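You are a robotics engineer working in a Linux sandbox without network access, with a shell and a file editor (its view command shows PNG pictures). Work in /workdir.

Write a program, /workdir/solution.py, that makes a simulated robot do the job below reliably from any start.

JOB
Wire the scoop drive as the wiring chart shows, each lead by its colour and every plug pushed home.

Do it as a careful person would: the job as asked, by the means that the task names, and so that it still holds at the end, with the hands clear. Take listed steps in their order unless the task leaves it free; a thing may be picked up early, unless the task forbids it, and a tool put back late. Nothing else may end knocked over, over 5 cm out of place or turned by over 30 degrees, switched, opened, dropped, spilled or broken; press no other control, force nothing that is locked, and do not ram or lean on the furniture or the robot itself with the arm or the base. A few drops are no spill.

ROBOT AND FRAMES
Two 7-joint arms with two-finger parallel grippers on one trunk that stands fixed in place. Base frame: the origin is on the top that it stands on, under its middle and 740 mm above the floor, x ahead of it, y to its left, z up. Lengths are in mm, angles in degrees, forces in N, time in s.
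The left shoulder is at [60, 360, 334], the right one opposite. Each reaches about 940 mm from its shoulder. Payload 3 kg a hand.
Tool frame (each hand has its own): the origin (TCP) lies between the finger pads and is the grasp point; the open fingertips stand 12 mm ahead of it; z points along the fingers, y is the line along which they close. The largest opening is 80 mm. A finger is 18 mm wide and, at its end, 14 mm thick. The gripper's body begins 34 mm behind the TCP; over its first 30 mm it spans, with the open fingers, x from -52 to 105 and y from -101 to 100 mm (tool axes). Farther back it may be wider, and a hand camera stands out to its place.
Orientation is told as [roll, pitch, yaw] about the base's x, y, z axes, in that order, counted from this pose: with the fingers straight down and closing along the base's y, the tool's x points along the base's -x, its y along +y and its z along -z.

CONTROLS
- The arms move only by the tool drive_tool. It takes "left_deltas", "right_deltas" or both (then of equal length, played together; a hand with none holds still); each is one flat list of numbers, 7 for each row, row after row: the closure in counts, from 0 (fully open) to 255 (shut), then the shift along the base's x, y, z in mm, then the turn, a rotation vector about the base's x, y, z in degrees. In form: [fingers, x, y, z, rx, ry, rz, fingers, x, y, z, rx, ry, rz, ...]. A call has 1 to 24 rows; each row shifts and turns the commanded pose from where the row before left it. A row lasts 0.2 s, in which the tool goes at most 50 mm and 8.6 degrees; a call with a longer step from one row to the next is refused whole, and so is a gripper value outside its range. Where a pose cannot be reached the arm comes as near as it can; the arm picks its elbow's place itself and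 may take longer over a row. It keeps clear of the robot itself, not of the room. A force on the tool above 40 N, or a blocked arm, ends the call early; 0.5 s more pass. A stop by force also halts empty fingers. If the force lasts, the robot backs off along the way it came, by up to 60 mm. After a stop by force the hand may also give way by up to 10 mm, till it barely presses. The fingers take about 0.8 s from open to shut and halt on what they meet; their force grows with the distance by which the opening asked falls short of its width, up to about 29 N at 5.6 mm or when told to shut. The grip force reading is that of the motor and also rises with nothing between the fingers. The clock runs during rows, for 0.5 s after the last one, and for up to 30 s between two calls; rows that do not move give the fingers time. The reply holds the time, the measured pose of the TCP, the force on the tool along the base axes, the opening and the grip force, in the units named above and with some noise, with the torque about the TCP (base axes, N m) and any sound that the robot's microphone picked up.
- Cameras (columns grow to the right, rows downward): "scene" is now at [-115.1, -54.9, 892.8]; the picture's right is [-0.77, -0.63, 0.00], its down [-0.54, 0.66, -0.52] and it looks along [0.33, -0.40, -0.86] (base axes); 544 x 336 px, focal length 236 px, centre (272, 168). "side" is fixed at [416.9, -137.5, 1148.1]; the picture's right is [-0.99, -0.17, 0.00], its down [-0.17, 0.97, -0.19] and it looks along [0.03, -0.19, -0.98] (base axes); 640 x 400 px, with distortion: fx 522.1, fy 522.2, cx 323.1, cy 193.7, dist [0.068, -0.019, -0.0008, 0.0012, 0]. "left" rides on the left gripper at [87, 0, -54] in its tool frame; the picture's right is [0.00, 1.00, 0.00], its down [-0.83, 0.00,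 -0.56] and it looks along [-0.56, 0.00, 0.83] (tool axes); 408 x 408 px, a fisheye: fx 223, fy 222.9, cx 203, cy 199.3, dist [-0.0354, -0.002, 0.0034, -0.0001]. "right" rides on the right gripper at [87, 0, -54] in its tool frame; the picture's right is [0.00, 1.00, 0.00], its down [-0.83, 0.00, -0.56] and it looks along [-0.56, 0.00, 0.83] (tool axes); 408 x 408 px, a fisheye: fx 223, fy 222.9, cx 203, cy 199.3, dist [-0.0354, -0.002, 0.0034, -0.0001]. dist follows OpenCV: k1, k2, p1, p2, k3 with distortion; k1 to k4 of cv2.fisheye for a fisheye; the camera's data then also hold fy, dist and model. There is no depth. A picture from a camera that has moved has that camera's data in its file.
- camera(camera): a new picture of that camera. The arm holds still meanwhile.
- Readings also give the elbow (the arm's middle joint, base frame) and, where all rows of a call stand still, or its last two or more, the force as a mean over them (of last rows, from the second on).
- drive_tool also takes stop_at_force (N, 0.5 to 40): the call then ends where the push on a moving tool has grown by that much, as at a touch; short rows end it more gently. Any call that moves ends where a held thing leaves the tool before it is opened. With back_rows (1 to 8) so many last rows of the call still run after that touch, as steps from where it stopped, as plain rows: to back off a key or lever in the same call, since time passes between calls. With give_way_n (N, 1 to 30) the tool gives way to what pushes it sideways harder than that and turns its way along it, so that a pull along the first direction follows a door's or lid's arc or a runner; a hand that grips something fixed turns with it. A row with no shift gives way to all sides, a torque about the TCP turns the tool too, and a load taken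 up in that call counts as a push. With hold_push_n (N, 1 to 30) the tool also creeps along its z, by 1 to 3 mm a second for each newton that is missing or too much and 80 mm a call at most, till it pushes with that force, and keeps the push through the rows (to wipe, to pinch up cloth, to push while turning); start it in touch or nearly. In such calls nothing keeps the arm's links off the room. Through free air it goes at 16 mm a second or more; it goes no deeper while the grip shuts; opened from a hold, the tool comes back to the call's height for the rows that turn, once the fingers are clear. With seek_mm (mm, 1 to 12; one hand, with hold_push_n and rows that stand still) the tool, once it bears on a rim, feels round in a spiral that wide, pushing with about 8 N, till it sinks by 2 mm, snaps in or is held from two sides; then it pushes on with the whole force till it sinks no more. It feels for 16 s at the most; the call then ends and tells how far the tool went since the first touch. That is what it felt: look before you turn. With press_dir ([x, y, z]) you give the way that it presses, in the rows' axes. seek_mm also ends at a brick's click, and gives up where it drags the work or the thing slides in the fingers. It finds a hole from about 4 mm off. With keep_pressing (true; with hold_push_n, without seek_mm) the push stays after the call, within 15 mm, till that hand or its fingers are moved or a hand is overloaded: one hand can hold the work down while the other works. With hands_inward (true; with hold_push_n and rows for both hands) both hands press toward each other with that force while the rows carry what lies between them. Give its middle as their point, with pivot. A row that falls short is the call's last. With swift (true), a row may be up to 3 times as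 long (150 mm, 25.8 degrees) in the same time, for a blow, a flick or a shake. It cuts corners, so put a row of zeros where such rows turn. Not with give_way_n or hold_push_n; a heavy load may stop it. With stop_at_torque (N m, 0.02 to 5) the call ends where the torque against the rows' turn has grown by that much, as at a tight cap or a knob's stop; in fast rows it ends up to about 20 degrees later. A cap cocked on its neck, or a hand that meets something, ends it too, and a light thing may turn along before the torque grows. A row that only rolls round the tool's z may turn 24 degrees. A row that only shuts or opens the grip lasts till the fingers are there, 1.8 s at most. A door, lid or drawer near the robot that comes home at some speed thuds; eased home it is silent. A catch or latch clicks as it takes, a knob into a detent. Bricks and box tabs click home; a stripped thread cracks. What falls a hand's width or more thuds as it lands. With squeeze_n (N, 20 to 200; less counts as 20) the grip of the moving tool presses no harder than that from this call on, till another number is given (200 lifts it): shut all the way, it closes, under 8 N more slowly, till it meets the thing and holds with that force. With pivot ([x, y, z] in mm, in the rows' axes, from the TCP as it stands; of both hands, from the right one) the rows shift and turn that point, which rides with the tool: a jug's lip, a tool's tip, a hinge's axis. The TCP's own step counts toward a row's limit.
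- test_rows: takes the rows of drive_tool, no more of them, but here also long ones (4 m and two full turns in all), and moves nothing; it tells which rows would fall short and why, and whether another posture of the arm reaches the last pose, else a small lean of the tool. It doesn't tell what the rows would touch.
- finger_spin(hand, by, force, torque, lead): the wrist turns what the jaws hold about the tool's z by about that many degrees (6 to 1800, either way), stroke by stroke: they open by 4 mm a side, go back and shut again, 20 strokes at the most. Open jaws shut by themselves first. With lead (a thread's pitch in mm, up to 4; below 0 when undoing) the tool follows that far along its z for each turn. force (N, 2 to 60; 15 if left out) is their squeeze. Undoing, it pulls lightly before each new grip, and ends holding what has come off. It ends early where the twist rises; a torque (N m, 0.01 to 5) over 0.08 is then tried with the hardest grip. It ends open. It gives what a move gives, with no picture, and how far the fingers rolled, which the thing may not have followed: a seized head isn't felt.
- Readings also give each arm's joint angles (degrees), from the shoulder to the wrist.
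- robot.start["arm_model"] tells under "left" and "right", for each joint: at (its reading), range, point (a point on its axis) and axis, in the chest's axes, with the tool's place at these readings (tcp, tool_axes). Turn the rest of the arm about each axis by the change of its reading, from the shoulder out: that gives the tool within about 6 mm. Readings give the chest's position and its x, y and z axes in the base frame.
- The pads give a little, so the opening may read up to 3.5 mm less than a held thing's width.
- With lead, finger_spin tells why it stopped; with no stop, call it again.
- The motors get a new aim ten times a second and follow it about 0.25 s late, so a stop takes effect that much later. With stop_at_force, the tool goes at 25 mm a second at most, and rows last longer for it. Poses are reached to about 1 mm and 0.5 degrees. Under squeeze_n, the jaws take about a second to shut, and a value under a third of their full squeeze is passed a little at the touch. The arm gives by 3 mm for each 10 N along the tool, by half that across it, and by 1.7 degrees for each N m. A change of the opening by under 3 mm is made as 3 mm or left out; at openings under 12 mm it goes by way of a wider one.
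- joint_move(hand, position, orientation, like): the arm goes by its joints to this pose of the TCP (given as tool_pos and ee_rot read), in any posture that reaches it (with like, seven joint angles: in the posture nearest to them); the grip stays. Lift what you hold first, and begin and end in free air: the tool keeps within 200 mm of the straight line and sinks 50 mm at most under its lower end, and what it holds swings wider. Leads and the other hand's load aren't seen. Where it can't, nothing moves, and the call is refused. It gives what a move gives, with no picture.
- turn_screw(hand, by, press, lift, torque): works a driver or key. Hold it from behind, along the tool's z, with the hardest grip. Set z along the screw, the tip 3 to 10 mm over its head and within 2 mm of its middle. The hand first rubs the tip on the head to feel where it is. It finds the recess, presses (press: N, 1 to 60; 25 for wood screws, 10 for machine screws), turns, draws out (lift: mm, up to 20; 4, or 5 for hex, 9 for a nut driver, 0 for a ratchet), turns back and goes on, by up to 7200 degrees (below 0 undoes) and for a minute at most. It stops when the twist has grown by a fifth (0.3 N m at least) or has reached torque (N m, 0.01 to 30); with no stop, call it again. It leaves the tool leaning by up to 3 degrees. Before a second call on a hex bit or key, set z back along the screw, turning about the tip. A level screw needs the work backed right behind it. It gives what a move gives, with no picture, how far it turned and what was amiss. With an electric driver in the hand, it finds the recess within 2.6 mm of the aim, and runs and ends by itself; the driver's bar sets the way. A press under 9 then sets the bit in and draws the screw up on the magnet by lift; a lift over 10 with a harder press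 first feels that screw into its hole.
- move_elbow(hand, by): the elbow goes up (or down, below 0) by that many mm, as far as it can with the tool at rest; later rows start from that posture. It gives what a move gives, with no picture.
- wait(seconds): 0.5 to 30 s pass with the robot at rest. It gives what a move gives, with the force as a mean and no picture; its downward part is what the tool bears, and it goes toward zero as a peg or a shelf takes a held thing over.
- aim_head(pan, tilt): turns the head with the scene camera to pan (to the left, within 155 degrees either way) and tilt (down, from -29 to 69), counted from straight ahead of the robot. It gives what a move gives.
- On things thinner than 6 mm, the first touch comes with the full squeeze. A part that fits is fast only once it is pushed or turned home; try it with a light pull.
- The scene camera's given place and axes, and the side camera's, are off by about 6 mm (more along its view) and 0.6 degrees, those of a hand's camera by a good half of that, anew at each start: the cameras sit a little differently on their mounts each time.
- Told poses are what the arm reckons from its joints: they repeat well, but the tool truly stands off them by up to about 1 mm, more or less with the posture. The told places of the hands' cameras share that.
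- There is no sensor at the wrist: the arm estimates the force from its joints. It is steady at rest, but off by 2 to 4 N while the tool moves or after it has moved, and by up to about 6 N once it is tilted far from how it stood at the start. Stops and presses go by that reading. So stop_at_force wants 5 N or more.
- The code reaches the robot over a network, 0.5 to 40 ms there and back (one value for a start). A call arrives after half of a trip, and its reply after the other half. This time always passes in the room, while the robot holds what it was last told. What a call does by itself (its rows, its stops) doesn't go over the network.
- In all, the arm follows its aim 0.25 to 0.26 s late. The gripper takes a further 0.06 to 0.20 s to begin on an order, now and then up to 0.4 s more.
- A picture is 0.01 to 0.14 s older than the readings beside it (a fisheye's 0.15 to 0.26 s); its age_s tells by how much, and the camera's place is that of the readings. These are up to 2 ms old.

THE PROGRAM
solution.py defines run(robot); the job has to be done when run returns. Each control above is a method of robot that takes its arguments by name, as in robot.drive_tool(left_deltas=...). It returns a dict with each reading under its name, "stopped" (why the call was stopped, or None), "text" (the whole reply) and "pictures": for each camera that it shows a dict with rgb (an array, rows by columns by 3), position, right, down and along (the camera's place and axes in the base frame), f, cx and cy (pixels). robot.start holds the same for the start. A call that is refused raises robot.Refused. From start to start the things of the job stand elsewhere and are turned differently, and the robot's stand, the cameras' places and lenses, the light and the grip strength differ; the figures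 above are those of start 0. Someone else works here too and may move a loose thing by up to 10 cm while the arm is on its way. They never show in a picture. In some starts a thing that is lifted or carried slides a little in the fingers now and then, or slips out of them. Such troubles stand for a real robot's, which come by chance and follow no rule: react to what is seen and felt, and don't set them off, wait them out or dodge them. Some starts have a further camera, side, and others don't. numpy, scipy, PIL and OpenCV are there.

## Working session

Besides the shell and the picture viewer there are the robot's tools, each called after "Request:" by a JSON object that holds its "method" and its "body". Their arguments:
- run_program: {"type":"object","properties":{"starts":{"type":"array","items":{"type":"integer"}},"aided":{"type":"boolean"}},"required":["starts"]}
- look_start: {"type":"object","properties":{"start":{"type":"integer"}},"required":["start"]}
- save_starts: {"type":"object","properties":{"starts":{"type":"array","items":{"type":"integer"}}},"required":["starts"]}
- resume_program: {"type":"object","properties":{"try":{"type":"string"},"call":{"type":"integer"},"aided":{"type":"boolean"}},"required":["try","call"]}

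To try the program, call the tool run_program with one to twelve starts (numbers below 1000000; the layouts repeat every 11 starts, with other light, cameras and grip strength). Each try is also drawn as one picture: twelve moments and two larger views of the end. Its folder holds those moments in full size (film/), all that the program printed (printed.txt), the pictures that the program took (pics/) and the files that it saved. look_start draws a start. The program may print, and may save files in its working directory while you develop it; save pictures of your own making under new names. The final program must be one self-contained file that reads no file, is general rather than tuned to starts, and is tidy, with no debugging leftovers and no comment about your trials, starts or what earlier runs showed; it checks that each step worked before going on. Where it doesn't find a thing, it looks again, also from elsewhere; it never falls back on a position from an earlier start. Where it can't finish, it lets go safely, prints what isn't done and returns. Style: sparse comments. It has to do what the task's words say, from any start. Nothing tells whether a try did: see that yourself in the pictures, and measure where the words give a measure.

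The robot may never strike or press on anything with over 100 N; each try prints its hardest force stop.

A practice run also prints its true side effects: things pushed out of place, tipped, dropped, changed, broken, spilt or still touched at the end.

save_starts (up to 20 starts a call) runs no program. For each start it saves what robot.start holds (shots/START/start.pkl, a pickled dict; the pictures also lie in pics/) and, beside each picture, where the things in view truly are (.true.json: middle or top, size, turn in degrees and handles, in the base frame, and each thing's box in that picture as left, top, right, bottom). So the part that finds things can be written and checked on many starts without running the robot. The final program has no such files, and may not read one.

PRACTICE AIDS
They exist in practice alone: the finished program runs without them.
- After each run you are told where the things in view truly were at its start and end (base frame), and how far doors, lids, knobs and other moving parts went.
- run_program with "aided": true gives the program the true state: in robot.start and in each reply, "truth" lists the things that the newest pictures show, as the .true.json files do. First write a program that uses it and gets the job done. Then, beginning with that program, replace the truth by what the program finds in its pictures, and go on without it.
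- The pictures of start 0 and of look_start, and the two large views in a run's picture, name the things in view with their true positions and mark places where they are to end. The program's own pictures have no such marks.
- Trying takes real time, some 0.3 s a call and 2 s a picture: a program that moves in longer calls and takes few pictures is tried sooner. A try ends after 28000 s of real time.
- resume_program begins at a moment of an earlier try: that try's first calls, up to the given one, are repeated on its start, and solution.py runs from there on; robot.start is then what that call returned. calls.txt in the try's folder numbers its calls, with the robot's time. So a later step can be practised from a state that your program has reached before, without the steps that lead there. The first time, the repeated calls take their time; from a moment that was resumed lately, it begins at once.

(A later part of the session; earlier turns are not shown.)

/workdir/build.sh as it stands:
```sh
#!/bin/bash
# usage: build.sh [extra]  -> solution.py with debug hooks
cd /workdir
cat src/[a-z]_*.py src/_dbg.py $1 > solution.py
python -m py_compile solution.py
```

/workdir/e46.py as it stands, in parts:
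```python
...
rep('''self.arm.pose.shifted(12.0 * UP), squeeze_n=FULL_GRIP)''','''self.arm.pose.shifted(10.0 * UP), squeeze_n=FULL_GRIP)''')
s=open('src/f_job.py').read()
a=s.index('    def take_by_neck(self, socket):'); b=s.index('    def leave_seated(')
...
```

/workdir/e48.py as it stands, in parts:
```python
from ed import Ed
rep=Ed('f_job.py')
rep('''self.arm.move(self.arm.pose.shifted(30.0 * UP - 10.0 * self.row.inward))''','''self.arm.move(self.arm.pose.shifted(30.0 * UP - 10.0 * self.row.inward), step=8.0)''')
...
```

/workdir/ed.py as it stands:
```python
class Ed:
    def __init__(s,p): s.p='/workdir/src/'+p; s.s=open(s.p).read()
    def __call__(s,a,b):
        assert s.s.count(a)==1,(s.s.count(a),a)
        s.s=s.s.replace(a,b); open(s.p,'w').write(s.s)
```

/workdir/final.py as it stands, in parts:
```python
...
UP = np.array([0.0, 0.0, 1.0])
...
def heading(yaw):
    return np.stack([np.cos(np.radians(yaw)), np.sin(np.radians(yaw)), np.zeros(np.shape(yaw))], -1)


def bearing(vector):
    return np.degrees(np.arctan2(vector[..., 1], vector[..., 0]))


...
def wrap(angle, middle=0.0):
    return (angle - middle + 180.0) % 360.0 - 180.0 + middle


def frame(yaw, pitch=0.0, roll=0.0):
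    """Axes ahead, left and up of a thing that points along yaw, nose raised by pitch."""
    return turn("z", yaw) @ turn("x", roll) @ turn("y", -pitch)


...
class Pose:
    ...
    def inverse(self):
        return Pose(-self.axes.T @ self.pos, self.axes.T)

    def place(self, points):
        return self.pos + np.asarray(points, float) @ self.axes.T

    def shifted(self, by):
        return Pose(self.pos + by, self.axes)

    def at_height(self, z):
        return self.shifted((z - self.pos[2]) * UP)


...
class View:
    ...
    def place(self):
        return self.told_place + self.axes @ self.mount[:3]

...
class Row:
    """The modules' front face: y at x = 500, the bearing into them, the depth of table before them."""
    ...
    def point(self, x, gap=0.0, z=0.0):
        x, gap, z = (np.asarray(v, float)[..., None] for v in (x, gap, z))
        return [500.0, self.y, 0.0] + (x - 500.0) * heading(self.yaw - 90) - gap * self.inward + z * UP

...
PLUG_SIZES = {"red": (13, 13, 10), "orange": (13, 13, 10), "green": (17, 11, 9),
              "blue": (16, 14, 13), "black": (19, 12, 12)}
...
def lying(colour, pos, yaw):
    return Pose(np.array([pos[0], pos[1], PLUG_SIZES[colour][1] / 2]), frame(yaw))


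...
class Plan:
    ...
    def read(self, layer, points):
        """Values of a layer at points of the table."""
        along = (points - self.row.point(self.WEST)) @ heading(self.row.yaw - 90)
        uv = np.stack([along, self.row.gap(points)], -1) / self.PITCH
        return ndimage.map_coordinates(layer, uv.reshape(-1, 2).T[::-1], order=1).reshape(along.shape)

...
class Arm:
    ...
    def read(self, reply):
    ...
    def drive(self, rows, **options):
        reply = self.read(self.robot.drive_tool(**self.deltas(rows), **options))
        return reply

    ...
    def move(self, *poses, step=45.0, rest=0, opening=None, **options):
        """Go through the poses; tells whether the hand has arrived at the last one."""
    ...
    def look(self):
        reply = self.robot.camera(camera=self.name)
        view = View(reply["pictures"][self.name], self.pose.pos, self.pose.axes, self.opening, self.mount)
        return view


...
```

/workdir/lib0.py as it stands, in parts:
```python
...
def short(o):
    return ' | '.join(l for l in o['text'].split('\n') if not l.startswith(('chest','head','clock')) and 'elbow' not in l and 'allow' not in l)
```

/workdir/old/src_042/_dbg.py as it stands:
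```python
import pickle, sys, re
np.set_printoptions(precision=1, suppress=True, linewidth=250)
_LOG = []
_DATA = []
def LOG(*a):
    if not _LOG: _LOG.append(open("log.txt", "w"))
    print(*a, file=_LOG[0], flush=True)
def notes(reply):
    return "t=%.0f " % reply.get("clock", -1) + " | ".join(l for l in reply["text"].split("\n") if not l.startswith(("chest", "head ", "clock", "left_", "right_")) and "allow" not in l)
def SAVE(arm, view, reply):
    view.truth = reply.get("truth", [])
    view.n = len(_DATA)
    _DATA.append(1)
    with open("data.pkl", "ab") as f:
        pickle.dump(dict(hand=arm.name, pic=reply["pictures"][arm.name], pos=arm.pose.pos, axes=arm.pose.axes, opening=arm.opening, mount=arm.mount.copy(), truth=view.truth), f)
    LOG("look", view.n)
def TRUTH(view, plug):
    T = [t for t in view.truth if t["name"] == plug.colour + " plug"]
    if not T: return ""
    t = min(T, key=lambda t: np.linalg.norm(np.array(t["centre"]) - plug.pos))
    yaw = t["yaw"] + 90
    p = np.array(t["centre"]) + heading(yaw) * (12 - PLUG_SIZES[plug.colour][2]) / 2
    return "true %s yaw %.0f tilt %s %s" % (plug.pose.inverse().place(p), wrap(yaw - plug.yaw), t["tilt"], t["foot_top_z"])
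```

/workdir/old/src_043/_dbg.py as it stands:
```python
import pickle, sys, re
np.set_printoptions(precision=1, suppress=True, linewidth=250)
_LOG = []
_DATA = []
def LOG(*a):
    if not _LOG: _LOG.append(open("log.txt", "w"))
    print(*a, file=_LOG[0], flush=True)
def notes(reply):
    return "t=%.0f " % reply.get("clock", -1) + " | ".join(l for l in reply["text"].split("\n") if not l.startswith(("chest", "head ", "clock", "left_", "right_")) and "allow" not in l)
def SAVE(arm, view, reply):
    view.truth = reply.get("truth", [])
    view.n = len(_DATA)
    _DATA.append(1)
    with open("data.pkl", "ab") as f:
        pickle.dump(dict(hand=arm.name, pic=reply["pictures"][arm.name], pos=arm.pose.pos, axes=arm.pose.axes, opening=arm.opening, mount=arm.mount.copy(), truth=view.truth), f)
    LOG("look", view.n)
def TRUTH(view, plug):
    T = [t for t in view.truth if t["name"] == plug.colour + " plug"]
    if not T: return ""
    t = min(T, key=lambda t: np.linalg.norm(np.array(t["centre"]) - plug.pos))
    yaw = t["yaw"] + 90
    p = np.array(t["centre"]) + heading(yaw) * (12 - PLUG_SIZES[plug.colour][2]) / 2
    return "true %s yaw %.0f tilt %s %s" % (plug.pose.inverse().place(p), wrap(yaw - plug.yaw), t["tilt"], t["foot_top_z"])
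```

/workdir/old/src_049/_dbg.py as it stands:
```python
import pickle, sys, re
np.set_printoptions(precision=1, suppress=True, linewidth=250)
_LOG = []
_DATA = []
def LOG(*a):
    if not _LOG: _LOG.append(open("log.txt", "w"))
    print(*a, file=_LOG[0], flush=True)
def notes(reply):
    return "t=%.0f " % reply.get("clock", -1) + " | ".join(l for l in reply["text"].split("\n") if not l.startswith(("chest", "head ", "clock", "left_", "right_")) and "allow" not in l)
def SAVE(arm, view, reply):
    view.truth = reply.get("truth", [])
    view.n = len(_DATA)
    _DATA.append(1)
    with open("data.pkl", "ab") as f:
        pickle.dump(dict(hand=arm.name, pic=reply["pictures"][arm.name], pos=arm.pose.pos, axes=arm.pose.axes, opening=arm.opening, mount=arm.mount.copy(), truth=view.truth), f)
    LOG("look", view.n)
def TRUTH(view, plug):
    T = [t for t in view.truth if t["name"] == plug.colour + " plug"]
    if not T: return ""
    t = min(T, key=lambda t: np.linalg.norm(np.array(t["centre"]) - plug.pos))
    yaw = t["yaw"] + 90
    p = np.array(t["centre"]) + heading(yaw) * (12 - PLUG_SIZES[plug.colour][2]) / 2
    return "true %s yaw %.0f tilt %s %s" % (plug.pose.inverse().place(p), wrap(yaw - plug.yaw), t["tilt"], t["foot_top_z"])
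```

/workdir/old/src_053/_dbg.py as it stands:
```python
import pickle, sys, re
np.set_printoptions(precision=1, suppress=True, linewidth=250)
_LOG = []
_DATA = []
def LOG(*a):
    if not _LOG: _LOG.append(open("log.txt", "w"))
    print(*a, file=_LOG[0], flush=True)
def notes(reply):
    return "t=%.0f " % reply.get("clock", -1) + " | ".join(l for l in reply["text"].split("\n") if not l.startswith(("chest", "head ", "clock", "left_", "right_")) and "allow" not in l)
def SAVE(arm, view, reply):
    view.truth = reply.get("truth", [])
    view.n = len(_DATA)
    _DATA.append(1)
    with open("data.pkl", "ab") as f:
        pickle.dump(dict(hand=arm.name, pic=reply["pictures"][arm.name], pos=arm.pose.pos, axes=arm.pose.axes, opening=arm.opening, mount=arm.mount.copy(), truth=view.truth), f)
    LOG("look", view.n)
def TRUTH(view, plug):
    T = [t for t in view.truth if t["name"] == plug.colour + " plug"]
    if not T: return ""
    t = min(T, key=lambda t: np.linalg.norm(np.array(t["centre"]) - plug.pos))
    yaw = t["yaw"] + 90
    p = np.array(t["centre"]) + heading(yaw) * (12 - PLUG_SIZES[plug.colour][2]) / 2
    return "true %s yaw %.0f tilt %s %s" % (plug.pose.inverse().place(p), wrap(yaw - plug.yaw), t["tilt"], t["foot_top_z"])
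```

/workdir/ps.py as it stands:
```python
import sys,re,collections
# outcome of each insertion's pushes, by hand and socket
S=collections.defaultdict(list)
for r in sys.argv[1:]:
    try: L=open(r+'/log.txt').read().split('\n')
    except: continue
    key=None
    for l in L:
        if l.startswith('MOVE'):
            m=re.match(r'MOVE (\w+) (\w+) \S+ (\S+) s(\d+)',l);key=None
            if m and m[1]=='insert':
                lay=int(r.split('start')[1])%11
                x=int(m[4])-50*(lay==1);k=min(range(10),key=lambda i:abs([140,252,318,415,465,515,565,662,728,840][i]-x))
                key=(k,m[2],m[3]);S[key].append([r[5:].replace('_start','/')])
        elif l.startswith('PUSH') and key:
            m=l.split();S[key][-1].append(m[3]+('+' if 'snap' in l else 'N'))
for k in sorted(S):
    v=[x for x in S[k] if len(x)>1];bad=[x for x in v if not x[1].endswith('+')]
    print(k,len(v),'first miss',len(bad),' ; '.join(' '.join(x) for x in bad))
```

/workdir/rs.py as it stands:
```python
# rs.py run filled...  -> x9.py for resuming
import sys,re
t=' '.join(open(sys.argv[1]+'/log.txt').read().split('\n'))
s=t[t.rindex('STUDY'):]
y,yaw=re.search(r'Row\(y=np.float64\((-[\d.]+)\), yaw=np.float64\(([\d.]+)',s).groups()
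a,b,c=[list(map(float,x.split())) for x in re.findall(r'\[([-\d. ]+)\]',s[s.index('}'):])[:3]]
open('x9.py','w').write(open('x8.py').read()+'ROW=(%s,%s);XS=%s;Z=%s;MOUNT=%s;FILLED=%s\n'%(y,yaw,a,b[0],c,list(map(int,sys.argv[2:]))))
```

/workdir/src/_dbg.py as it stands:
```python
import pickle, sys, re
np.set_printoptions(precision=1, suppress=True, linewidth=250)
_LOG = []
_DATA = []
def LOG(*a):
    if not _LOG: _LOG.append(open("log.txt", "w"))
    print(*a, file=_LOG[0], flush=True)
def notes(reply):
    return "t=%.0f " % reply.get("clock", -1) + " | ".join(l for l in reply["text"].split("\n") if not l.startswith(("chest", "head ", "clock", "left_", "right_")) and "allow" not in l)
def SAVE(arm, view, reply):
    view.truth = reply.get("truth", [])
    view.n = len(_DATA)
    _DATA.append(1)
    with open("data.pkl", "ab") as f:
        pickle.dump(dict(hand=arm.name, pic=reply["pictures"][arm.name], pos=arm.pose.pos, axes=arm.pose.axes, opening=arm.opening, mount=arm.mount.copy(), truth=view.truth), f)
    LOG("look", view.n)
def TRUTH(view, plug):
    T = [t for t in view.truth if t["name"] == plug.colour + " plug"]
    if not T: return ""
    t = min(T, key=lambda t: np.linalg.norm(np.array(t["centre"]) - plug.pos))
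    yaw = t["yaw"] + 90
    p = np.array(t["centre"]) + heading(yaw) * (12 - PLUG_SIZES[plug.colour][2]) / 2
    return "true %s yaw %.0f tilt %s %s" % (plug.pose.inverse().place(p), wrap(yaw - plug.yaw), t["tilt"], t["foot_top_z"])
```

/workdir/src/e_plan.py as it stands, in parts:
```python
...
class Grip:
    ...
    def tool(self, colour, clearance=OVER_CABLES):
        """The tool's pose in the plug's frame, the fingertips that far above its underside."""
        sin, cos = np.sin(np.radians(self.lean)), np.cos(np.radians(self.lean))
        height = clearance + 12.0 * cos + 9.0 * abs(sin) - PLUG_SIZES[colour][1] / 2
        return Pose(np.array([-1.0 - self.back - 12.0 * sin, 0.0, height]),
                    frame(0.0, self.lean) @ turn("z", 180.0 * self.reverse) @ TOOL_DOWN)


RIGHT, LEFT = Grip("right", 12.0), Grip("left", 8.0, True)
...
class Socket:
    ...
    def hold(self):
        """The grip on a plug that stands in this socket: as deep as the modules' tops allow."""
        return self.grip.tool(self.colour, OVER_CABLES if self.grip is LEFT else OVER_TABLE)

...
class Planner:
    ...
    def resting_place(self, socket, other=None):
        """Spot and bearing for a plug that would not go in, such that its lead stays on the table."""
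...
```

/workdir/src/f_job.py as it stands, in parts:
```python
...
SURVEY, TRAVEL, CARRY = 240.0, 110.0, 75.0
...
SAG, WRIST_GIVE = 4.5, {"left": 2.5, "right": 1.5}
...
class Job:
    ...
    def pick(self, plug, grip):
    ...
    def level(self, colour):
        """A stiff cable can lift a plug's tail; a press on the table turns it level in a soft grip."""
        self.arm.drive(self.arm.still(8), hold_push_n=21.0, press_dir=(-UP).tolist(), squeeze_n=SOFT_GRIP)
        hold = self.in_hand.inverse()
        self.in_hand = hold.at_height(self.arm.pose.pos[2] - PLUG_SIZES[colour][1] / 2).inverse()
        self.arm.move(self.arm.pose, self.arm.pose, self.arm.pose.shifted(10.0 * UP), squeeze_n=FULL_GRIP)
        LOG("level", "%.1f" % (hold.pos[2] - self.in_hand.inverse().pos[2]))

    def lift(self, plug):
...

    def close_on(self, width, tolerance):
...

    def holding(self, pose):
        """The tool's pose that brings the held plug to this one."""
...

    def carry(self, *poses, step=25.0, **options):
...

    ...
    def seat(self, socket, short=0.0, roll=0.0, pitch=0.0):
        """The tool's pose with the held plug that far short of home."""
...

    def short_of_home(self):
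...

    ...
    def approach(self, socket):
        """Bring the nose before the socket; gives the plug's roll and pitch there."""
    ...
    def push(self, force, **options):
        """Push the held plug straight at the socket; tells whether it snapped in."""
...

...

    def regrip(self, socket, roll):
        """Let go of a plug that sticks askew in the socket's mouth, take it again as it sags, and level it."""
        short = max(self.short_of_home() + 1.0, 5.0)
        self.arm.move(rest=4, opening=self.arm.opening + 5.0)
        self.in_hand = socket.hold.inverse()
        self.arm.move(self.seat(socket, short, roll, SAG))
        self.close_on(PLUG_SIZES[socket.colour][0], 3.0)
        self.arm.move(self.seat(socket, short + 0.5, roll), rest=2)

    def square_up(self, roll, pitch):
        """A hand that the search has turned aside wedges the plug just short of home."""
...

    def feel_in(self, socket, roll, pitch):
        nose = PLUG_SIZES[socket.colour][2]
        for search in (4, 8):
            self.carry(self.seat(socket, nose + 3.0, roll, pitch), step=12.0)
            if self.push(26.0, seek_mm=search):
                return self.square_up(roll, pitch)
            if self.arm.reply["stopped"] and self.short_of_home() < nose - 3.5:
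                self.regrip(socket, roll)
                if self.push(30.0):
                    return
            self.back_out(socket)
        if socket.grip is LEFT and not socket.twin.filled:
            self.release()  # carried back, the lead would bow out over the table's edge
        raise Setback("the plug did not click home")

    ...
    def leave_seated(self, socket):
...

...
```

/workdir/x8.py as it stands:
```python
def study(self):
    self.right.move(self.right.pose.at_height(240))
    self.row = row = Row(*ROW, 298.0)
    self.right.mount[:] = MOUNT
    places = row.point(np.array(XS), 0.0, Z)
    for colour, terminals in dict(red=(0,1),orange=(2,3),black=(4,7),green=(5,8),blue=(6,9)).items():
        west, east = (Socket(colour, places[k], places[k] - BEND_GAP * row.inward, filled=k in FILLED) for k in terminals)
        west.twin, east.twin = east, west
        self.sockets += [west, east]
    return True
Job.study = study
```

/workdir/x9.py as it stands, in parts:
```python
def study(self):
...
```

```bash
cd /workdir; ./lg.sh runs/054_start200; grep -h "SETBACK\|RESEAT" runs/054_*/log.txt | cut -c1-140; python ps.py runs/054_*; n=$(grep -n "MOVE insert orange.*s41" runs/054_start200/log.txt | tail -1 | cut -d: -f1); sed -n "$n,+34p" runs/054_start200/log.txt | sed -E "s/'press_dir[^]]*\]//; s/stops so far.*//" | cut -c1-300; grep "seen" runs/054_start200/log.txt | tail -10
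```

```text
== runs/054_start200
relocate red (444,256,-3) s252 via (876,180,8) v-51 |c 0.66 L5.5
relocate red (565,209,-173) s139 via (312,144,175) v-20 |c 0.67 L1.2
insert red (312,145,177) leftR s139 via (312,120,171) v40 -> (365,139,6) |c 0.76 L4.7
ANGLES [20, 0] |p1.2+
rake red (354,192,1) s252 via (354,168,0) v11
insert red (361,162,13) leftR s252 via (361,162,13) v39 |c 0.69 L2.3 |p1.5+
rake orange (457,51,6) s415 via (457,120,0) v-55
relocate orange (454,123,-12) s415 via (876,216,-11) v-14 |c 0.73 L13.5
insert orange (567,173,174) s318 via (492,120,166) v18 -> (543,151,3) |c 0.60 L22.8 |p-2.6+
insert orange (517,233,-23) s415 via (517,233,-23) v10 |c 0.76 L15.1 |p-5.7+
relocate black (531,156,-149) rightR s465 via (492,144,191) v-15 |c 0.83 L3.0
insert black (493,144,-167) s465 via (372,168,191) v-1 -> (717,102,21) |c 0.85 L2.7 |p1.1+
rake black (729,79,33) s662 via (729,120,0) v8
insert black (741,116,16) s662 via (741,116,16) v39 |c 0.91 L1.8 |p2.2+
insert green (687,108,22) s729 via (687,108,22) v22 -> (445,157,171) |c 0.74 L7.3 |rim |p1.9+
insert green (423,159,-173) s515 via (423,159,187) v29 |c 0.71 L2.7 |rim |p1.0+
insert blue (759,239,4) s841 via (768,120,17) v24 -> (484,217,176) |c 0.76 L2.7 |p0.3+
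insert blue (496,238,-172) s565 via (496,238,188) v30 |c 0.73 L0.9 |p0.5+
INSPECT False [1:0 1:1 1:4 1:1 1:0 1:0 1:1 1:0 1:1 1:0]
END [] t=695 
SETBACK the plug slipped out [ 419.7 -350.3   75.7] 0.0 [  24.    8.  -20.  155.    4.   30. -186.]
(0, 'red', 'leftR') 6 first miss 0 
(1, 'red', 'leftR') 6 first miss 0 
(2, 'orange', 'right') 6 first miss 1 054/265 4.0N 1.8+
(3, 'orange', 'right') 6 first miss 0 
(4, 'black', 'right') 6 first miss 0 
(5, 'green', 'right') 6 first miss 0 
(6, 'blue', 'right') 6 first miss 0 
(7, 'black', 'right') 6 first miss 0 
(8, 'green', 'right') 6 first miss 0 
(9, 'blue', 'right') 6 first miss 4 054/232 6.3N 5.5N 6.7N 1.7+ ; 054/243 3.9N 1.8+ ; 054/254 5.6N 0.3+ ; 054/265 4.8N 2.8+
MOVE insert orange (517,233,-23) right s415 via (517,233,-23) v10 None
right 19 {} [ 513.3 -431.   109.8] [0.0, -12.1, -23.4] 31.1 [-0.5, 0.7, 0.4] [  3.   9. -12. 152.  -8.   7.  23.] None t=397 
look 36
CLOSE [-0.1 -0.9  0. ] -1 0.76 lit 15.1 
right 2 {} [ 514.  -432.4   40.2] [0.0, -11.9, -23.8] 21.0 [-1.6, 0.9, 0.5] [  0.  23.  -9. 149.  -6.  -3.  22.] None t=398 
right 1 {'stop_at_force': 12} [ 513.  -432.9   18.3] [0.0, -11.9, -23.8] 21.0 [-0.9, -0.1, 0.6] [  0.  27.  -9. 148.  -6.  -6.  22.] None t=400 
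right 5 {} [ 512.9 -432.9   18.3] [0.0, -11.9, -23.8] 12.2 [-0.9, 0.0, 0.5] [  0.  27.  -9. 148.  -6.  -6.  22.] None t=402 
right 8 {'hold_push_n': 21.0, , 'squeeze_n': 20.0} [ 514.1 -433.    17.9] [0.1, -12.1, -23.9] 12.2 [-4.9, -1.0, 19.7] [  0.  27.  -9. 148.  -6.  -7.  22.] None t=404 
right 3 {'squeeze_n': 200.0} [ 513.3 -431.9   18.8] [0.1, -12.1, -23.9] 11.9 [-1.2, -0.6, 0.5] [  0.  27.  -9. 148.  -6.  -7.  22.] None t=405 
level 0.2
free
right 4 {} [ 513.1 -432.4   49.3] [0.1, -12.1, -23.9] 11.9 [-1.6, 1.2, 0.2] [  1.  21. -10. 150.  -6.  -2.  22.] None t=406 
right 3 {} [ 513.6 -431.2   75.8] [0.1, -12.2, -23.3] 11.9 [-0.6, 1.2, -1.2] [  2.  16. -11. 151.  -6.   1.  21.] None t=407 
test [ 415.2 -213.4   45.1] every row is in reach
right 14 {} [ 415.4 -297.8   74.2] [-0.1, -11.6, 90.1] 11.9 [-0.6, 0.0, 0.1] [-70.  21.  64. 161. -35.  13. -64.] None t=411 
right 7 {} [ 415.2 -241.9   43.6] [-0.1, -13.6, 90.0] 11.9 [-0.8, 1.1, 0.2] [-43.  25.  43. 158. -40.   5. -53.] None t=413 
angles (0.0, 1.5)
right 2 {} [ 415.9 -230.4   44.6] [-0.1, -13.6, 90.4] 11.9 [-1.1, 0.1, -0.1] [-40.  25.  43. 158. -39.   5. -52.] None t=414 
right 10 {'hold_push_n': 26.0, , 'seek_mm': 4} [ 415.1 -210.6   45.8] [0.8, -11.7, 89.9] 11.9 [-1.6, -1.0, -0.1] [-35.  24.  42. 156. -38.   7. -48.] stopped in row 10 (right hand): it sank and bears again, or is held from two sides; the commanded pose is now the measured one t=418 the right tool we
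PUSH 26.0 4 -5.7 t=418 the right tool went since the first touch: [-0.2, 6.9, 0.7] | heard: snap | stopped in row 10 (right han
right 3 {} [ 415.1 -210.6   45.8] [0.8, -11.7, 89.9] 21.0 [-1.2, 0.4, -0.7] [-35.  24.  42. 156. -38.   7. -48.] None t=419 
right 4 {} [ 414.6 -221.3   75.3] [0.8, -11.7, 89.9] 21.0 [-1.1, 0.7, 0.6] [-53.  21.  60. 159. -32.  12. -54.] None t=420 
right 1 {} [ 415.3 -220.8  110.1] [0.7, -11.6, 89.9] 21.0 [-1.2, 1.0, -0.7] [-74.  20.  82. 160. -28.  18. -56.] None t=421 
right 11 {} [ 739.6 -369.1  239.9] [5.1, 9.8, 90.8] 0.0 [-1.3, 0.7, 0.0] [-35.  42.  50.  85. -41.  76. -68.] None t=424 
look 37
jump right [ 739.2 -368.7  239.9] [  1.  31.   1.  87. -11.  67. -84.] None t=426 
right 9 {} [ 430.7 -370.3  239.3] [10.0, 10.0, 91.5] 0.0 [0.0, 1.0, 1.0] [  0. -17.   2. 151. -11.  58. -82.] None t=428 
look 38
   black [('rel', 531.0, -15), ('rel', 531.0, -44), ('rak', 531.0, -33), ('rak', 877.0, -47)]
   green [('ins', 434.0, -27), ('rel', 434.0, -17), ('rel', 434.0, -53), ('rel', 434.0, -25), ('rel', 434.0, -50), ('rel', 434.0, -62), ('rak', 434.0, -42), ('rak', 784.0, -102)]
   blue [('rel', 306.0, -32), ('rak', 306.0, -23), ('ins', 759.0, 24), ('rel', 759.0, -59), ('rel', 759.0, -63), ('rel', 759.0, -67), ('rel', 759.0, -88), ('rel', 759.0, -90), ('rak', 759.0, 6)]
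MOVE relocate black (531,156,-149) rightR s465 via (492,144,191) v-15 None
right 13 {} [ 530.4 -357.5  110.1] [0.0, -15.8, 31.1] 37.1 [-0.8, 0.7, 0.8] [  0.  11.   4. 148.  43.   9. -68.] None t=437 
look 39
CLOSE [-0.4 -1.   0. ] -1 0.83 lit 3.0 
  seen red 1.1 0.69 False
  seen red 1.9 0.31 False
  seen orange 4.6 0.46 False
  seen orange 2.4 0.54 False
  seen black 1.1 0.31 False
  seen black 1.1 0.69 False
  seen green 1.9 0.39 False
  seen green 1.1 0.53 False
  seen blue 1.9 0.53 False
  seen blue 0.9 0.46 False
```

```bash
cd /workdir; grep -n " 39[6-9]\.\| 40[0-9]\.\| 41[0-9]\." runs/054_start200/calls.txt; python rs.py runs/054_start200 0 1 2; tail -1 x9.py; for d in runs/0{40,41,42,43,49,53,54}_*; do python - $d <<'P'
import sys,re
cur=None
for l in open(sys.argv[1]+'/log.txt'):
    if l.startswith('MOVE'): cur=l[:70].strip()
    m=re.match(r'PUSH 26.0 \d (\S+) .*touch: \[\S+, (\S+),',l)
    if m and float(m[1])<-2.8: print(sys.argv[1][5:],cur,m[1],m[2],'snap' in l)
P
done
```

```text
195:195 397.0 s drive_tool
196:196 397.0 s camera
197:197 398.2 s drive_tool
198:198 399.7 s drive_tool
199:199 401.5 s drive_tool
200:200 403.6 s drive_tool
201:201 404.8 s drive_tool
202:202 406.1 s drive_tool
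203:203 407.2 s drive_tool
204:204 407.3 s test_rows
205:205 410.6 s drive_tool
206:206 412.6 s drive_tool
207:207 413.5 s drive_tool
208:208 417.6 s drive_tool
209:209 418.9 s drive_tool
ROW=(-199.78352220178002,90.06760115185958);XS=[139.0, 252.0, 318.0, 415.2, 465.4, 515.4, 565.4, 662.5, 728.6, 840.8];Z=33.7;MOUNT=[-0.6, 2.6, 1.8, -0.1, -0.2, -0.4];FILLED=[0, 1, 2]
040_start126 MOVE insert orange (566,181,-23) right s415 via (566,181,-23) v2 None -3.9 8.3 True
040_start128 MOVE insert orange (502,246,-30) right s416 via (502,246,-30) v12 None -4.2 7.8 True
040_start130 MOVE insert orange (529,227,-17) right s416 via (529,227,-17) v10 None -5.7 0.0 False
040_start130 MOVE insert orange (529,227,-17) right s416 via (529,227,-17) v10 None -5.7 0.0 False
041_start133 MOVE insert orange (563,238,-25) right s466 via (563,238,-26) v27 None -2.9 7.6 True
041_start137 MOVE insert orange (564,180,-21) right s415 via (564,180,-21) v4 None -3.8 7.7 True
041_start141 MOVE insert orange (525,225,-18) right s415 via (525,225,-18) v10 None -5.5 0.0 False
041_start141 MOVE insert orange (525,225,-18) right s415 via (525,225,-18) v10 None -5.6 0.0 False
042_start151 MOVE insert blue (496,236,-173) right s565 via (496,236,187) v29 None -6.1 20.3 False
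049_start169 MOVE insert red (344,235,-21) leftR s254 via (344,235,-21) v23 None -5.2 7.7 True
049_start178 MOVE insert orange (513,239,-24) right s415 via (513,239,-24) v12 None -5.4 6.1 False
053_start186 MOVE insert orange (530,224,-17) right s415 via (530,224,-17) v11 None -4.4 2.6 False
053_start205 MOVE insert orange (497,251,-28) right s415 via (497,251,-28) v9 None -4.3 4.7 False
054_start200 MOVE insert orange (517,233,-23) right s415 via (517,233,-23) v10 None -5.7 6.9 True
054_start232 MOVE insert orange (568,234,-26) right s466 via (568,234,-26) v28 None -3.8 7.7 True
```

```bash
cd /workdir; cat > x15.py <<'E'
ROW=(-199.78352220178002,90.06760115185958)
def truth(arm, tag):
    T = arm.look().truth + arm.robot.camera(camera="scene").get("truth", [])
    out = set()
    for t in T:
        if t["name"] == "orange plug":
            yaw = t["yaw"] + 90
            p = np.array(t["centre"]) + heading(yaw) * (12 - 10) / 2
            out.add(str((t["centre"], t["yaw"], t["tilt"], (arm.pose @ RIGHT.tool("orange").inverse()).inverse().place(p) if t["centre"][0] > 380 else "")))
    LOG("T", tag, arm.opening, arm.joints.round(), out)
def run(robot):
    job = Job(robot)
    arm = job.arm
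    job.row = row = Row(*ROW, 298.0)
    s = Socket("orange", row.point(415.2, 0.0, 33.7), row.point(415.2, 120.0, 33.7))
    s.twin = Socket("orange", row.point(318.0, 0.0, 33.7), row.point(318.0, 120.0, 33.7), s, True)
    truth(arm, "start")
    job.close_on(12.0, 1.5)
    job.in_hand = RIGHT.tool("orange").inverse()
    truth(arm, "closed")
    job.level("orange")
    truth(arm, "levelled")
    arm.move(arm.pose.shifted(30 * UP), step=15)
    truth(arm, "lifted")
    job.carry(arm.pose.at_height(CARRY))
    truth(arm, "up")
    a, b = arm.pose, job.seat(s, 80.0).at_height(CARRY)
    rows = arm.rows([b], 25.0, 8.4)
    for k in range(0, len(rows), 3):
        arm.drive(rows[k:k + 3])
        truth(arm, "swing%d" % k)
    job.carry(job.seat(s, 26.0, 0, 1.5), step=12)
    truth(arm, "near")
E
./build.sh x15.py
```

```text
(no output)
```

Request:
{"method": "resume_program", "body": {"try": "054_start200", "call": 198, "aided": true}}

```text
start 200: the program crashed; ended at 404 s after 3 calls; force stops 0; side effects: wd orange lead b is still touched; picture: runs/055_start200/film.png
truly, at the start (base frame, mm): red lead middle [285.0, -449.0, 4.0]; red plug middle [129.0, -461.0, 7.0], turned 92.0 degrees; red plug middle [443.0, -456.0, 7.0], turned -94.0 degrees; orange lead middle [300.0, -263.0, 3.0]; orange plug middle [144.0, -273.0, 7.0], turned 94.0 degrees; orange plug middle [456.0, -250.0, 7.0], turned -85.0 degrees; black lead middle [672.0, -296.0, 7.0]; black plug middle [493.0, -269.0, 6.0], turned 72.0 degrees; black plug middle [849.0, -274.0, 7.0], turned -76.0 degrees; green lead middle [578.0, -329.0, 5.0]; green plug middle [395.0, -336.0, 6.0], turned 86.0 degrees; green plug middle [762.0, -310.0, 6.0], turned -87.0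 degrees; blue lead middle [532.0, -448.0, 3.0]; blue plug middle [305.0, -464.0, 7.0], turned 93.0 degrees; blue plug middle [760.0, -438.0, 7.0], turned -86.0 degrees; wiring chart middle [490.0, -16.0, 140.0], turned 0.0 degrees
truly, at the end (base frame, mm): red lead middle [205.0, -297.0, 21.0]; red plug middle [141.0, -214.0, 34.0], turned 2.0 degrees; red plug middle [252.0, -214.0, 34.0], turned 0.0 degrees; orange lead middle [386.0, -344.0, 11.0]; orange plug middle [319.0, -219.0, 33.0], turned 2.0 degrees; orange plug middle [513.0, -429.0, 6.0], turned -115.0 degrees; black lead middle [699.0, -302.0, 7.0]; black plug middle [532.0, -359.0, 6.0], turned 124.0 degrees; black plug middle [877.0, -271.0, 7.0], turned -78.0 degrees; green lead middle [607.0, -338.0, 4.0]; green plug middle [432.0, -357.0, 6.0], turned 80.0 degrees; green plug middle [783.0, -303.0, 6.0], turned -95.0 degrees; blue lead middle [531.0, -448.0, 3.0]; blue plug middle [305.0, -464.0, 7.0], turned 93.0 degrees; blue plug middle [760.0, -438.0, 7.0], turned -87.0 degrees; mailer leaflet middle [490.0, 186.0, 133.0], turned -180.0 degrees
truly, parts that move: stapler arm turns from 0 (shut) to 9 (open) degrees: -0 at the start, -0 to -0 on the way, -0 at the end
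Traceback (most recent call last):
  File "solution.py", line 1700, in run
    job.close_on(12.0, 1.5)
    ~~~~~~~~~~~~^^^^^^^^^^^
  File "solution.py", line 1306, in close_on
    raise Setback(MISGRIP)
<run_path>.Setback: the fingers did not close on the plug
```

```bash
cd /workdir; cat runs/055_start200/log.txt | cut -c1-260; ls -d runs/05*; tail -5 solution.py
```

```text
look 0
T start 21.0 [  1.  26.  -9. 149.  -7.  -5.  23.] {'([515.0, -425.0, 7.0], -113.0, 90, array([-3.9,  6.9, -8.2]))', "([319.0, -219.0, 33.0], 2.0, 94, '')"}
right 5 {} [ 513.2 -432.3   26.8] [0.0, -12.0, -23.8] 0.0 [0.3, 3.3, 3.5] [  0.  25.  -9. 149.  -7.  -5.  23.] None t=404 
runs/050_start156
runs/051_start199
runs/052_start199
runs/053_start176
runs/053_start179
runs/053_start180
runs/053_start181
runs/053_start182
runs/053_start184
runs/053_start185
runs/053_start186
runs/053_start189
runs/053_start205
runs/053_start210
runs/053_start221
runs/054_start187
runs/054_start200
runs/054_start232
runs/054_start243
runs/054_start254
runs/054_start265
runs/055_start200
    for k in range(0, len(rows), 3):
        arm.drive(rows[k:k + 3])
        truth(arm, "swing%d" % k)
    job.carry(job.seat(s, 26.0, 0, 1.5), step=12)
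    truth(arm, "near")
```

```bash
cd /workdir; cat > x15.py <<'E'
def truth(job, tag):
    arm = job.arm
    T = arm.look().truth + arm.robot.camera(camera="scene").get("truth", [])
    out = set()
    for t in T:
        if t["name"] == "orange plug":
            p = np.array(t["centre"]) + heading(t["yaw"] + 90) * (12 - 10) / 2
            rel = (arm.pose @ job.in_hand).inverse().place(p)
            out.add(str((t["centre"], t["yaw"], t["tilt"], rel if np.linalg.norm(rel) < 40 else "")))
    LOG("T", tag, arm.opening, arm.reply["right_force"], arm.joints.round(), out)
_insert = Job.insert
class Enough(BaseException): pass
def insert(self, move):
    socket = move.socket
    if not (socket.colour == "orange" and socket.twin.filled):
        return _insert(self, move)
    arm = self.arm
    self.pick(move.plug, move.grip); arm = self.arm
    truth(self, "closed")
    self.level("orange"); truth(self, "levelled")
    self.lift(move.plug); truth(self, "lifted")
    self.carry(arm.pose.at_height(CARRY), self.holding(lying("orange", move.spot, move.yaw)).at_height(CARRY))
    truth(self, "up")
    self.way_back = ("orange", *self.planner.resting_place(socket, move.other))
    self.carry(self.seat(socket, 80.0).at_height(CARRY)); truth(self, "swung")
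    angles = self.approach(socket); truth(self, "near")
    self.feel_in(socket, *angles); truth(self, "pushed")
    self.leave_seated(socket)
    raise Enough
Job.insert = insert
_run = run
def run(robot):
    try: _run(robot)
    except Enough: pass
E
./build.sh x15.py
```

```text
(no output)
```

Request:
{"method": "run_program", "body": {"starts": [200,186,205], "aided": true}}

```text
start 200: the program ran to its end; ended at 430 s after 233 calls; force stops 0; side effects: none; picture: runs/056_start200/film.png
truly, at the start (base frame, mm): red lead middle [285.0, -449.0, 4.0]; red plug middle [129.0, -461.0, 7.0], turned 92.0 degrees; red plug middle [443.0, -456.0, 7.0], turned -94.0 degrees; orange lead middle [300.0, -263.0, 3.0]; orange plug middle [144.0, -273.0, 7.0], turned 94.0 degrees; orange plug middle [456.0, -250.0, 7.0], turned -85.0 degrees; black lead middle [672.0, -296.0, 7.0]; black plug middle [493.0, -269.0, 6.0], turned 72.0 degrees; black plug middle [849.0, -274.0, 7.0], turned -76.0 degrees; green lead middle [578.0, -329.0, 5.0]; green plug middle [395.0, -336.0, 6.0], turned 86.0 degrees; green plug middle [762.0, -310.0, 6.0], turned -87.0 degrees; blue lead middle [532.0, -448.0, 3.0]; blue plug middle [305.0, -464.0, 7.0], turned 93.0 degrees; blue plug middle [760.0, -438.0, 7.0], turned -86.0 degrees; wiring chart middle [490.0, -16.0, 140.0], turned 0.0 degrees
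truly, at the end (base frame, mm): red lead middle [204.0, -297.0, 21.0]; red plug middle [141.0, -214.0, 34.0], turned 2.0 degrees; red plug middle [252.0, -214.0, 34.0], turned 0.0 degrees; orange lead middle [357.0, -298.0, 26.0]; orange plug middle [318.0, -214.0, 34.0], turned 0.0 degrees; orange plug middle [415.0, -214.0, 35.0], turned 0.0 degrees; black lead middle [694.0, -298.0, 7.0]; black plug middle [518.0, -338.0, 6.0], turned 112.0 degrees; black plug middle [874.0, -272.0, 7.0], turned -81.0 degrees; green lead middle [608.0, -341.0, 4.0]; green plug middle [434.0, -394.0, 6.0], turned 98.0 degrees; green plug middle [782.0, -301.0, 6.0], turned -94.0 degrees; blue lead middle [532.0, -450.0, 3.0]; blue plug middle [307.0, -464.0, 7.0], turned 99.0 degrees; blue plug middle [758.0, -438.0, 7.0], turned -85.0 degrees; wiring chart middle [490.0, -16.0, 140.0], turned 0.0 degrees
truly, parts that move: stapler arm turns from 0 (shut) to 9 (open) degrees: -0 at the start, -0 to -0 on the way, -0 at the end

start 186: the program ran to its end; ended at 399 s after 213 calls; force stops 0; side effects: none; picture: runs/056_start186/film.png
truly, at the start (base frame, mm): red lead middle [146.0, -203.0, 5.0]; red plug middle [-11.0, -181.0, 7.0], turned 85.0 degrees; red plug middle [301.0, -210.0, 7.0], turned -95.0 degrees; orange lead middle [282.0, -247.0, 3.0]; orange plug middle [135.0, -191.0, 7.0], turned 69.0 degrees; orange plug middle [429.0, -302.0, 7.0], turned -111.0 degrees; black lead middle [588.0, -251.0, 3.0]; black plug middle [405.0, -249.0, 6.0], turned 89.0 degrees; black plug middle [771.0, -253.0, 6.0], turned -91.0 degrees; green lead middle [723.0, -314.0, 3.0]; green plug middle [541.0, -354.0, 6.0], turned 103.0 degrees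; green plug middle [905.0, -273.0, 6.0], turned -77.0 degrees; blue lead middle [564.0, -390.0, 3.0]; blue plug middle [336.0, -368.0, 7.0], turned 84.0 degrees; blue plug middle [791.0, -413.0, 7.0], turned -96.0 degrees; wiring chart middle [495.0, 35.0, 140.0], turned 1.0 degrees
truly, at the end (base frame, mm): red lead middle [212.0, -283.0, 15.0]; red plug middle [140.0, -165.0, 35.0], turned 0.0 degrees; red plug middle [351.0, -315.0, 7.0], turned -88.0 degrees; orange lead middle [357.0, -248.0, 26.0]; orange plug middle [318.0, -164.0, 34.0], turned 0.0 degrees; orange plug middle [415.0, -164.0, 34.0], turned 0.0 degrees; black lead middle [588.0, -254.0, 3.0]; black plug middle [407.0, -272.0, 6.0], turned 99.0 degrees; black plug middle [771.0, -253.0, 6.0], turned -91.0 degrees; green lead middle [543.0, -295.0, 3.0]; green plug middle [357.0, -286.0, 6.0], turned 85.0 degrees; green plug middle [730.0, -293.0, 6.0], turned -87.0 degrees; blue lead middle [564.0, -391.0, 3.0]; blue plug middle [336.0, -368.0, 7.0], turned 84.0 degrees; blue plug middle [791.0, -413.0, 7.0], turned -96.0 degrees; wiring chart middle [495.0, 35.0, 140.0], turned 1.0 degrees
truly, parts that move: stapler arm turns from 0 (shut) to 9 (open) degrees: -0 at the start, -0 to -0 on the way, -0 at the end

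start 205: the program ran to its end; ended at 389 s after 208 calls; force stops 0; side effects: none; picture: runs/056_start205/film.png
truly, at the start (base frame, mm): red lead middle [355.0, -390.0, 5.0]; red plug middle [199.0, -375.0, 7.0], turned 82.0 degrees; red plug middle [510.0, -418.0, 7.0], turned -98.0 degrees; orange lead middle [341.0, -207.0, 3.0]; orange plug middle [185.0, -192.0, 7.0], turned 85.0 degrees; orange plug middle [497.0, -222.0, 7.0], turned -95.0 degrees; black lead middle [624.0, -271.0, 3.0]; black plug middle [441.0, -259.0, 6.0], turned 86.0 degrees; black plug middle [806.0, -284.0, 6.0], turned -94.0 degrees; green lead middle [657.0, -191.0, 3.0]; green plug middle [471.0, -187.0, 6.0], turned 89.0 degrees; green plug middle [844.0, -195.0, 6.0], turned -91.0 degrees; blue lead middle [494.0, -401.0, 3.0]; blue plug middle [266.0, -386.0, 7.0], turned 86.0 degrees; blue plug middle [722.0, -415.0, 7.0], turned -94.0 degrees; wiring chart middle [490.0, 34.0, 140.0], turned 0.0 degrees
truly, at the end (base frame, mm): red lead middle [210.0, -248.0, 28.0]; red plug middle [140.0, -164.0, 34.0], turned 0.0 degrees; red plug middle [252.0, -164.0, 35.0], turned 0.0 degrees; orange lead middle [357.0, -248.0, 23.0]; orange plug middle [318.0, -164.0, 33.0], turned 0.0 degrees; orange plug middle [415.0, -164.0, 34.0], turned 0.0 degrees; black lead middle [591.0, -307.0, 3.0]; black plug middle [409.0, -325.0, 6.0], turned 94.0 degrees; black plug middle [772.0, -283.0, 6.0], turned -82.0 degrees; green lead middle [656.0, -231.0, 3.0]; green plug middle [475.0, -271.0, 6.0], turned 104.0 degrees; green plug middle [839.0, -195.0, 6.0], turned -81.0 degrees; blue lead middle [495.0, -401.0, 3.0]; blue plug middle [268.0, -387.0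, 7.0], turned 86.0 degrees; blue plug middle [723.0, -415.0, 7.0], turned -94.0 degrees; wiring chart middle [490.0, 34.0, 140.0], turned 0.0 degrees
truly, parts that move: stapler arm turns from 0 (shut) to 9 (open) degrees: -0 at the start, -0 to -0 on the way, -0 at the end
```

```bash
cd /workdir; ./build.sh; for d in runs/056_*; do echo $d; n=$(grep -n "MOVE insert orange.*s41" $d/log.txt | tail -1 | cut -d: -f1); sed -n "$n,\$p" $d/log.txt | grep -E "^(MOVE|T |CLOSE|PUSH)" | cut -c1-250; done
```

```text
runs/056_start186
MOVE insert orange (524,222,-21) right s415 via (524,222,-21) v11 None
CLOSE [-0.6  0.9  0. ] 1 0.78 lit 14.6 true [3.3 1.4 0.5] yaw 0 tilt 90 [0.0, 13.0]
T closed 12.1 [0.7, 0.2, 0.2] [ 11.  27. -13. 147. -18.  -6.  38.] {'([518.0, -369.0, 7.0], -109.0, 90, array([-5.1, -0.2,  0.1]))', "([318.0, -164.0, 34.0], 0.0, 89, '')"}
T levelled 12.1 [0.9, 0.7, -0.6] [ 11.  27. -14. 148. -18.  -6.  38.] {"([318.0, -164.0, 34.0], 0.0, 89, '')", '([517.0, -368.0, 7.0], -110.0, 90, array([-5.7,  0.6, -0.4]))'}
T lifted 12.1 [0.8, -0.1, -2.6] [ 10.  21. -13. 149. -18.  -2.  37.] {"([318.0, -164.0, 34.0], 0.0, 89, '')", '([518.0, -368.0, 38.0], -110.0, 90, array([-4.8,  0.7,  0.2]))'}
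T up 12.1 [-0.2, 0.0, -1.1] [  7.  16. -10. 150. -17.   3.  35.] {'([519.0, -369.0, 64.0], -111.0, 89, array([-4.9,  0.5,  0.1]))', '([518.0, -369.0, 64.0], -111.0, 89, array([-5.9,  0.2,  0.1]))', "([318.0, -164.0, 34.0], 0.0, 89, '')"}
T swung 12.1 [1.9, -1.2, -1.2] [-61.  22.  62. 160. -39.  12. -52.] {"([318.0, -164.0, 34.0], 0.0, 89, '')", '([415.0, -249.0, 64.0], 0.0, 90, array([-5.8, -0.3, -0.3]))'}
T near 12.1 [-0.6, -1.8, -0.4] [-34.  27.  41. 155. -45.   5. -41.] {"([318.0, -164.0, 34.0], 0.0, 89, '')", '([415.0, -196.0, 32.0], 0.0, 91, array([-5.9, -0.2,  0.2]))'}
PUSH 26.0 4 -5.0 t=396 the right tool went since the first touch: [-0.4, 8.7, 2.1] | heard: snap | stopped in row 10 (right han
T pushed 12.1 [0.4, -1.0, -1.1] [-26.  26.  40. 153. -44.   7. -36.] {"([318.0, -164.0, 34.0], 0.0, 90, '')", '([415.0, -164.0, 34.0], 0.0, 89, array([-5.1, -0.4, -0.2]))'}
runs/056_start200
MOVE insert orange (515,238,-24) right s415 via (515,238,-24) v11 None
CLOSE [-0.8  0.1  0. ] 1 0.70 lit 14.6 true [0.8 1.5 1.5] yaw 1 tilt 84 [-1.0, 17.0]
T closed 11.9 [-0.1, 0.9, 0.9] [ -1.  27.  -9. 149.  -6.  -7.  21.] {'([507.0, -436.0, 8.0], -113.0, 84, array([-5.9, -0.4,  1.7]))', "([318.0, -214.0, 34.0], 0.0, 89, '')"}
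T levelled 11.9 [0.6, 1.1, 0.6] [ -1.  27.  -8. 149.  -6.  -7.  21.] {"([318.0, -214.0, 34.0], 0.0, 89, '')", '([506.0, -436.0, 9.0], -113.0, 84, array([-6.7, -0.3,  1.5]))'}
T lifted 11.9 [-0.5, 1.1, 0.6] [ -0.  21.  -9. 150.  -6.  -3.  20.] {'([507.0, -436.0, 39.0], -113.0, 84, array([-6.2, -0.5,  0.6]))', "([318.0, -214.0, 34.0], 0.0, 89, '')"}
T up 11.9 [-1.7, 0.8, 0.1] [  2.  16. -11. 152.  -6.   1.  22.] {"([318.0, -214.0, 34.0], 0.0, 89, '')", '([508.0, -435.0, 65.0], -114.0, 84, array([-6.9, -0. ,  1. ]))'}
T swung 12.2 [-0.7, 0.7, 0.7] [-72.  22.  64. 162. -36.  13. -63.] {'([415.0, -301.0, 65.0], -1.0, 84, array([-6.5, -0.3,  1.1]))', '([415.0, -302.0, 65.0], -1.0, 84, array([-7.5, -0.3,  1.1]))', "([318.0, -214.0, 34.0], 0.0, 89, '')"}
T near 12.2 [-1.2, -0.1, -0.6] [-44.  25.  44. 158. -41.   5. -52.] {'([415.0, -248.0, 33.0], 0.0, 86, array([-6.6, -0.4,  1.1]))', '([414.0, -248.0, 33.0], 0.0, 86, array([-6.6,  0.6,  1.1]))', "([318.0, -214.0, 34.0], 0.0, 89, '')"}
PUSH 26.0 4 -3.2 t=418 the right tool went since the first touch: [-0.7, 5.4, 3.0] | stopped in row 10 (right hand): it sank an
PUSH 30.0 None -0.6 t=426 heard: snap
T pushed 12.2 [-5.8, -12.5, 5.0] [-35.  24.  40. 157. -40.   5. -47.] {"([318.0, -214.0, 34.0], 0.0, 90, '')", '([415.0, -214.0, 35.0], 0.0, 88, array([0. , 0.2, 1.2]))'}
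runs/056_start205
MOVE insert orange (492,244,-18) right s415 via (492,244,-18) v9 None
CLOSE [ 0.3 -0.3  0. ] -2 0.78 lit 15.7 true [2.1 0.7 0.5] yaw 2 tilt 90 [0.0, 13.0]
T closed 12.0 [-1.3, -0.8, 1.9] [  8.  26. -16. 152. -26. -10.  40.] {"([318.0, -164.0, 33.0], 0.0, 92, '')", '([493.0, -393.0, 7.0], -110.0, 90, array([ 2.2, -0.2,  0.7]))'}
T levelled 12.0 [-2.5, -1.1, 0.0] [  9.  26. -16. 152. -25. -10.  40.] {'([492.0, -393.0, 9.0], -110.0, 90, array([ 1.9, -0.8,  0.2]))', "([318.0, -164.0, 33.0], 0.0, 92, '')"}
T lifted 12.0 [-0.7, -1.1, -0.8] [  7.  19. -15. 154. -26.  -5.  39.] {'([493.0, -393.0, 39.0], -110.0, 90, array([ 2.3, -0.5,  0.2]))', "([318.0, -164.0, 33.0], 0.0, 92, '')"}
T up 12.0 [-1.6, -0.8, -0.6] [  3.  13. -11. 156. -26.  -0.  36.] {'([492.0, -393.0, 64.0], -108.0, 90, array([ 1.7, -0.7, -0.3]))', "([318.0, -164.0, 33.0], 0.0, 92, '')"}
T swung 12.0 [-1.1, -1.5, -0.5] [-64.  26.  63. 158. -46.  15. -48.] {'([416.0, -242.0, 64.0], -1.0, 90, array([ 1. , -0.5, -0.3]))', "([318.0, -164.0, 33.0], 0.0, 92, '')"}
T near 12.0 [-1.5, -1.1, 0.3] [-37.  29.  43. 153. -54.   8. -34.] {'([415.0, -188.0, 31.0], -1.0, 91, array([ 0.7, -0.7, -0.6]))', "([318.0, -164.0, 33.0], 0.0, 92, '')"}
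PUSH 26.0 4 2.6 t=386 the right tool went since the first touch: [0.1, 8.3, 1.1] | heard: snap | stopped in row 10 (right hand
T pushed 12.0 [-2.8, -2.9, 0.0] [-32.  28.  44. 152. -52.  10. -31.] {'([415.0, -164.0, 34.0], 0.0, 89, array([ 1. , -0.5, -0.5]))', "([318.0, -164.0, 33.0], 0.0, 92, '')"}
```

```bash
cd /workdir; cat > e49.py <<'E'
from ed import Ed
rep=Ed('f_job.py')
s=open('src/f_job.py').read()
a=s.index('    def regrip(self, socket, roll):'); b=s.index('    def feel_in(')
rep(s[a:b],'''    def regrip(self, socket, short, roll, sag=0.0):
        """Let go of a plug that stands that far out of the socket, take it again as it sags, and level it."""
        self.arm.move(rest=4, opening=self.arm.opening + 5.0)
        self.in_hand = socket.hold.inverse()
        self.arm.move(self.seat(socket, short, roll, sag))
        self.close_on(PLUG_SIZES[socket.colour][0], 3.0)
        self.arm.move(self.seat(socket, short + 0.5, roll), rest=2)

    def press_home(self, socket, roll, pitch):
        """After the click: fingers that meet the face, or a hand turned aside, leave the plug just short."""
        held = self.arm.pose @ self.in_hand
        if self.short_of_home() < -3.5:
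            LOG("REGRIP")
            self.regrip(socket, 1.5, roll)
            self.push(24.0)
        elif abs(wrap(bearing(held.axes[:, 0]) - self.row.yaw)) > 1.2:
            self.arm.move(self.holding(Pose(held.pos, frame(self.row.yaw, pitch, roll))))
            self.push(24.0)

''')
rep('return self.square_up(roll, pitch)','return self.press_home(socket, roll, pitch)')
rep('''                self.regrip(socket, roll)
''','''                self.regrip(socket, max(self.short_of_home() + 1.0, 5.0), roll, SAG)
''')
E
python e49.py; ./build.sh; ./tidy.sh; grep -n "square_up" src/*.py
```

```text
unused def relocate
unused def rake
1639 lines; long: [] []
```

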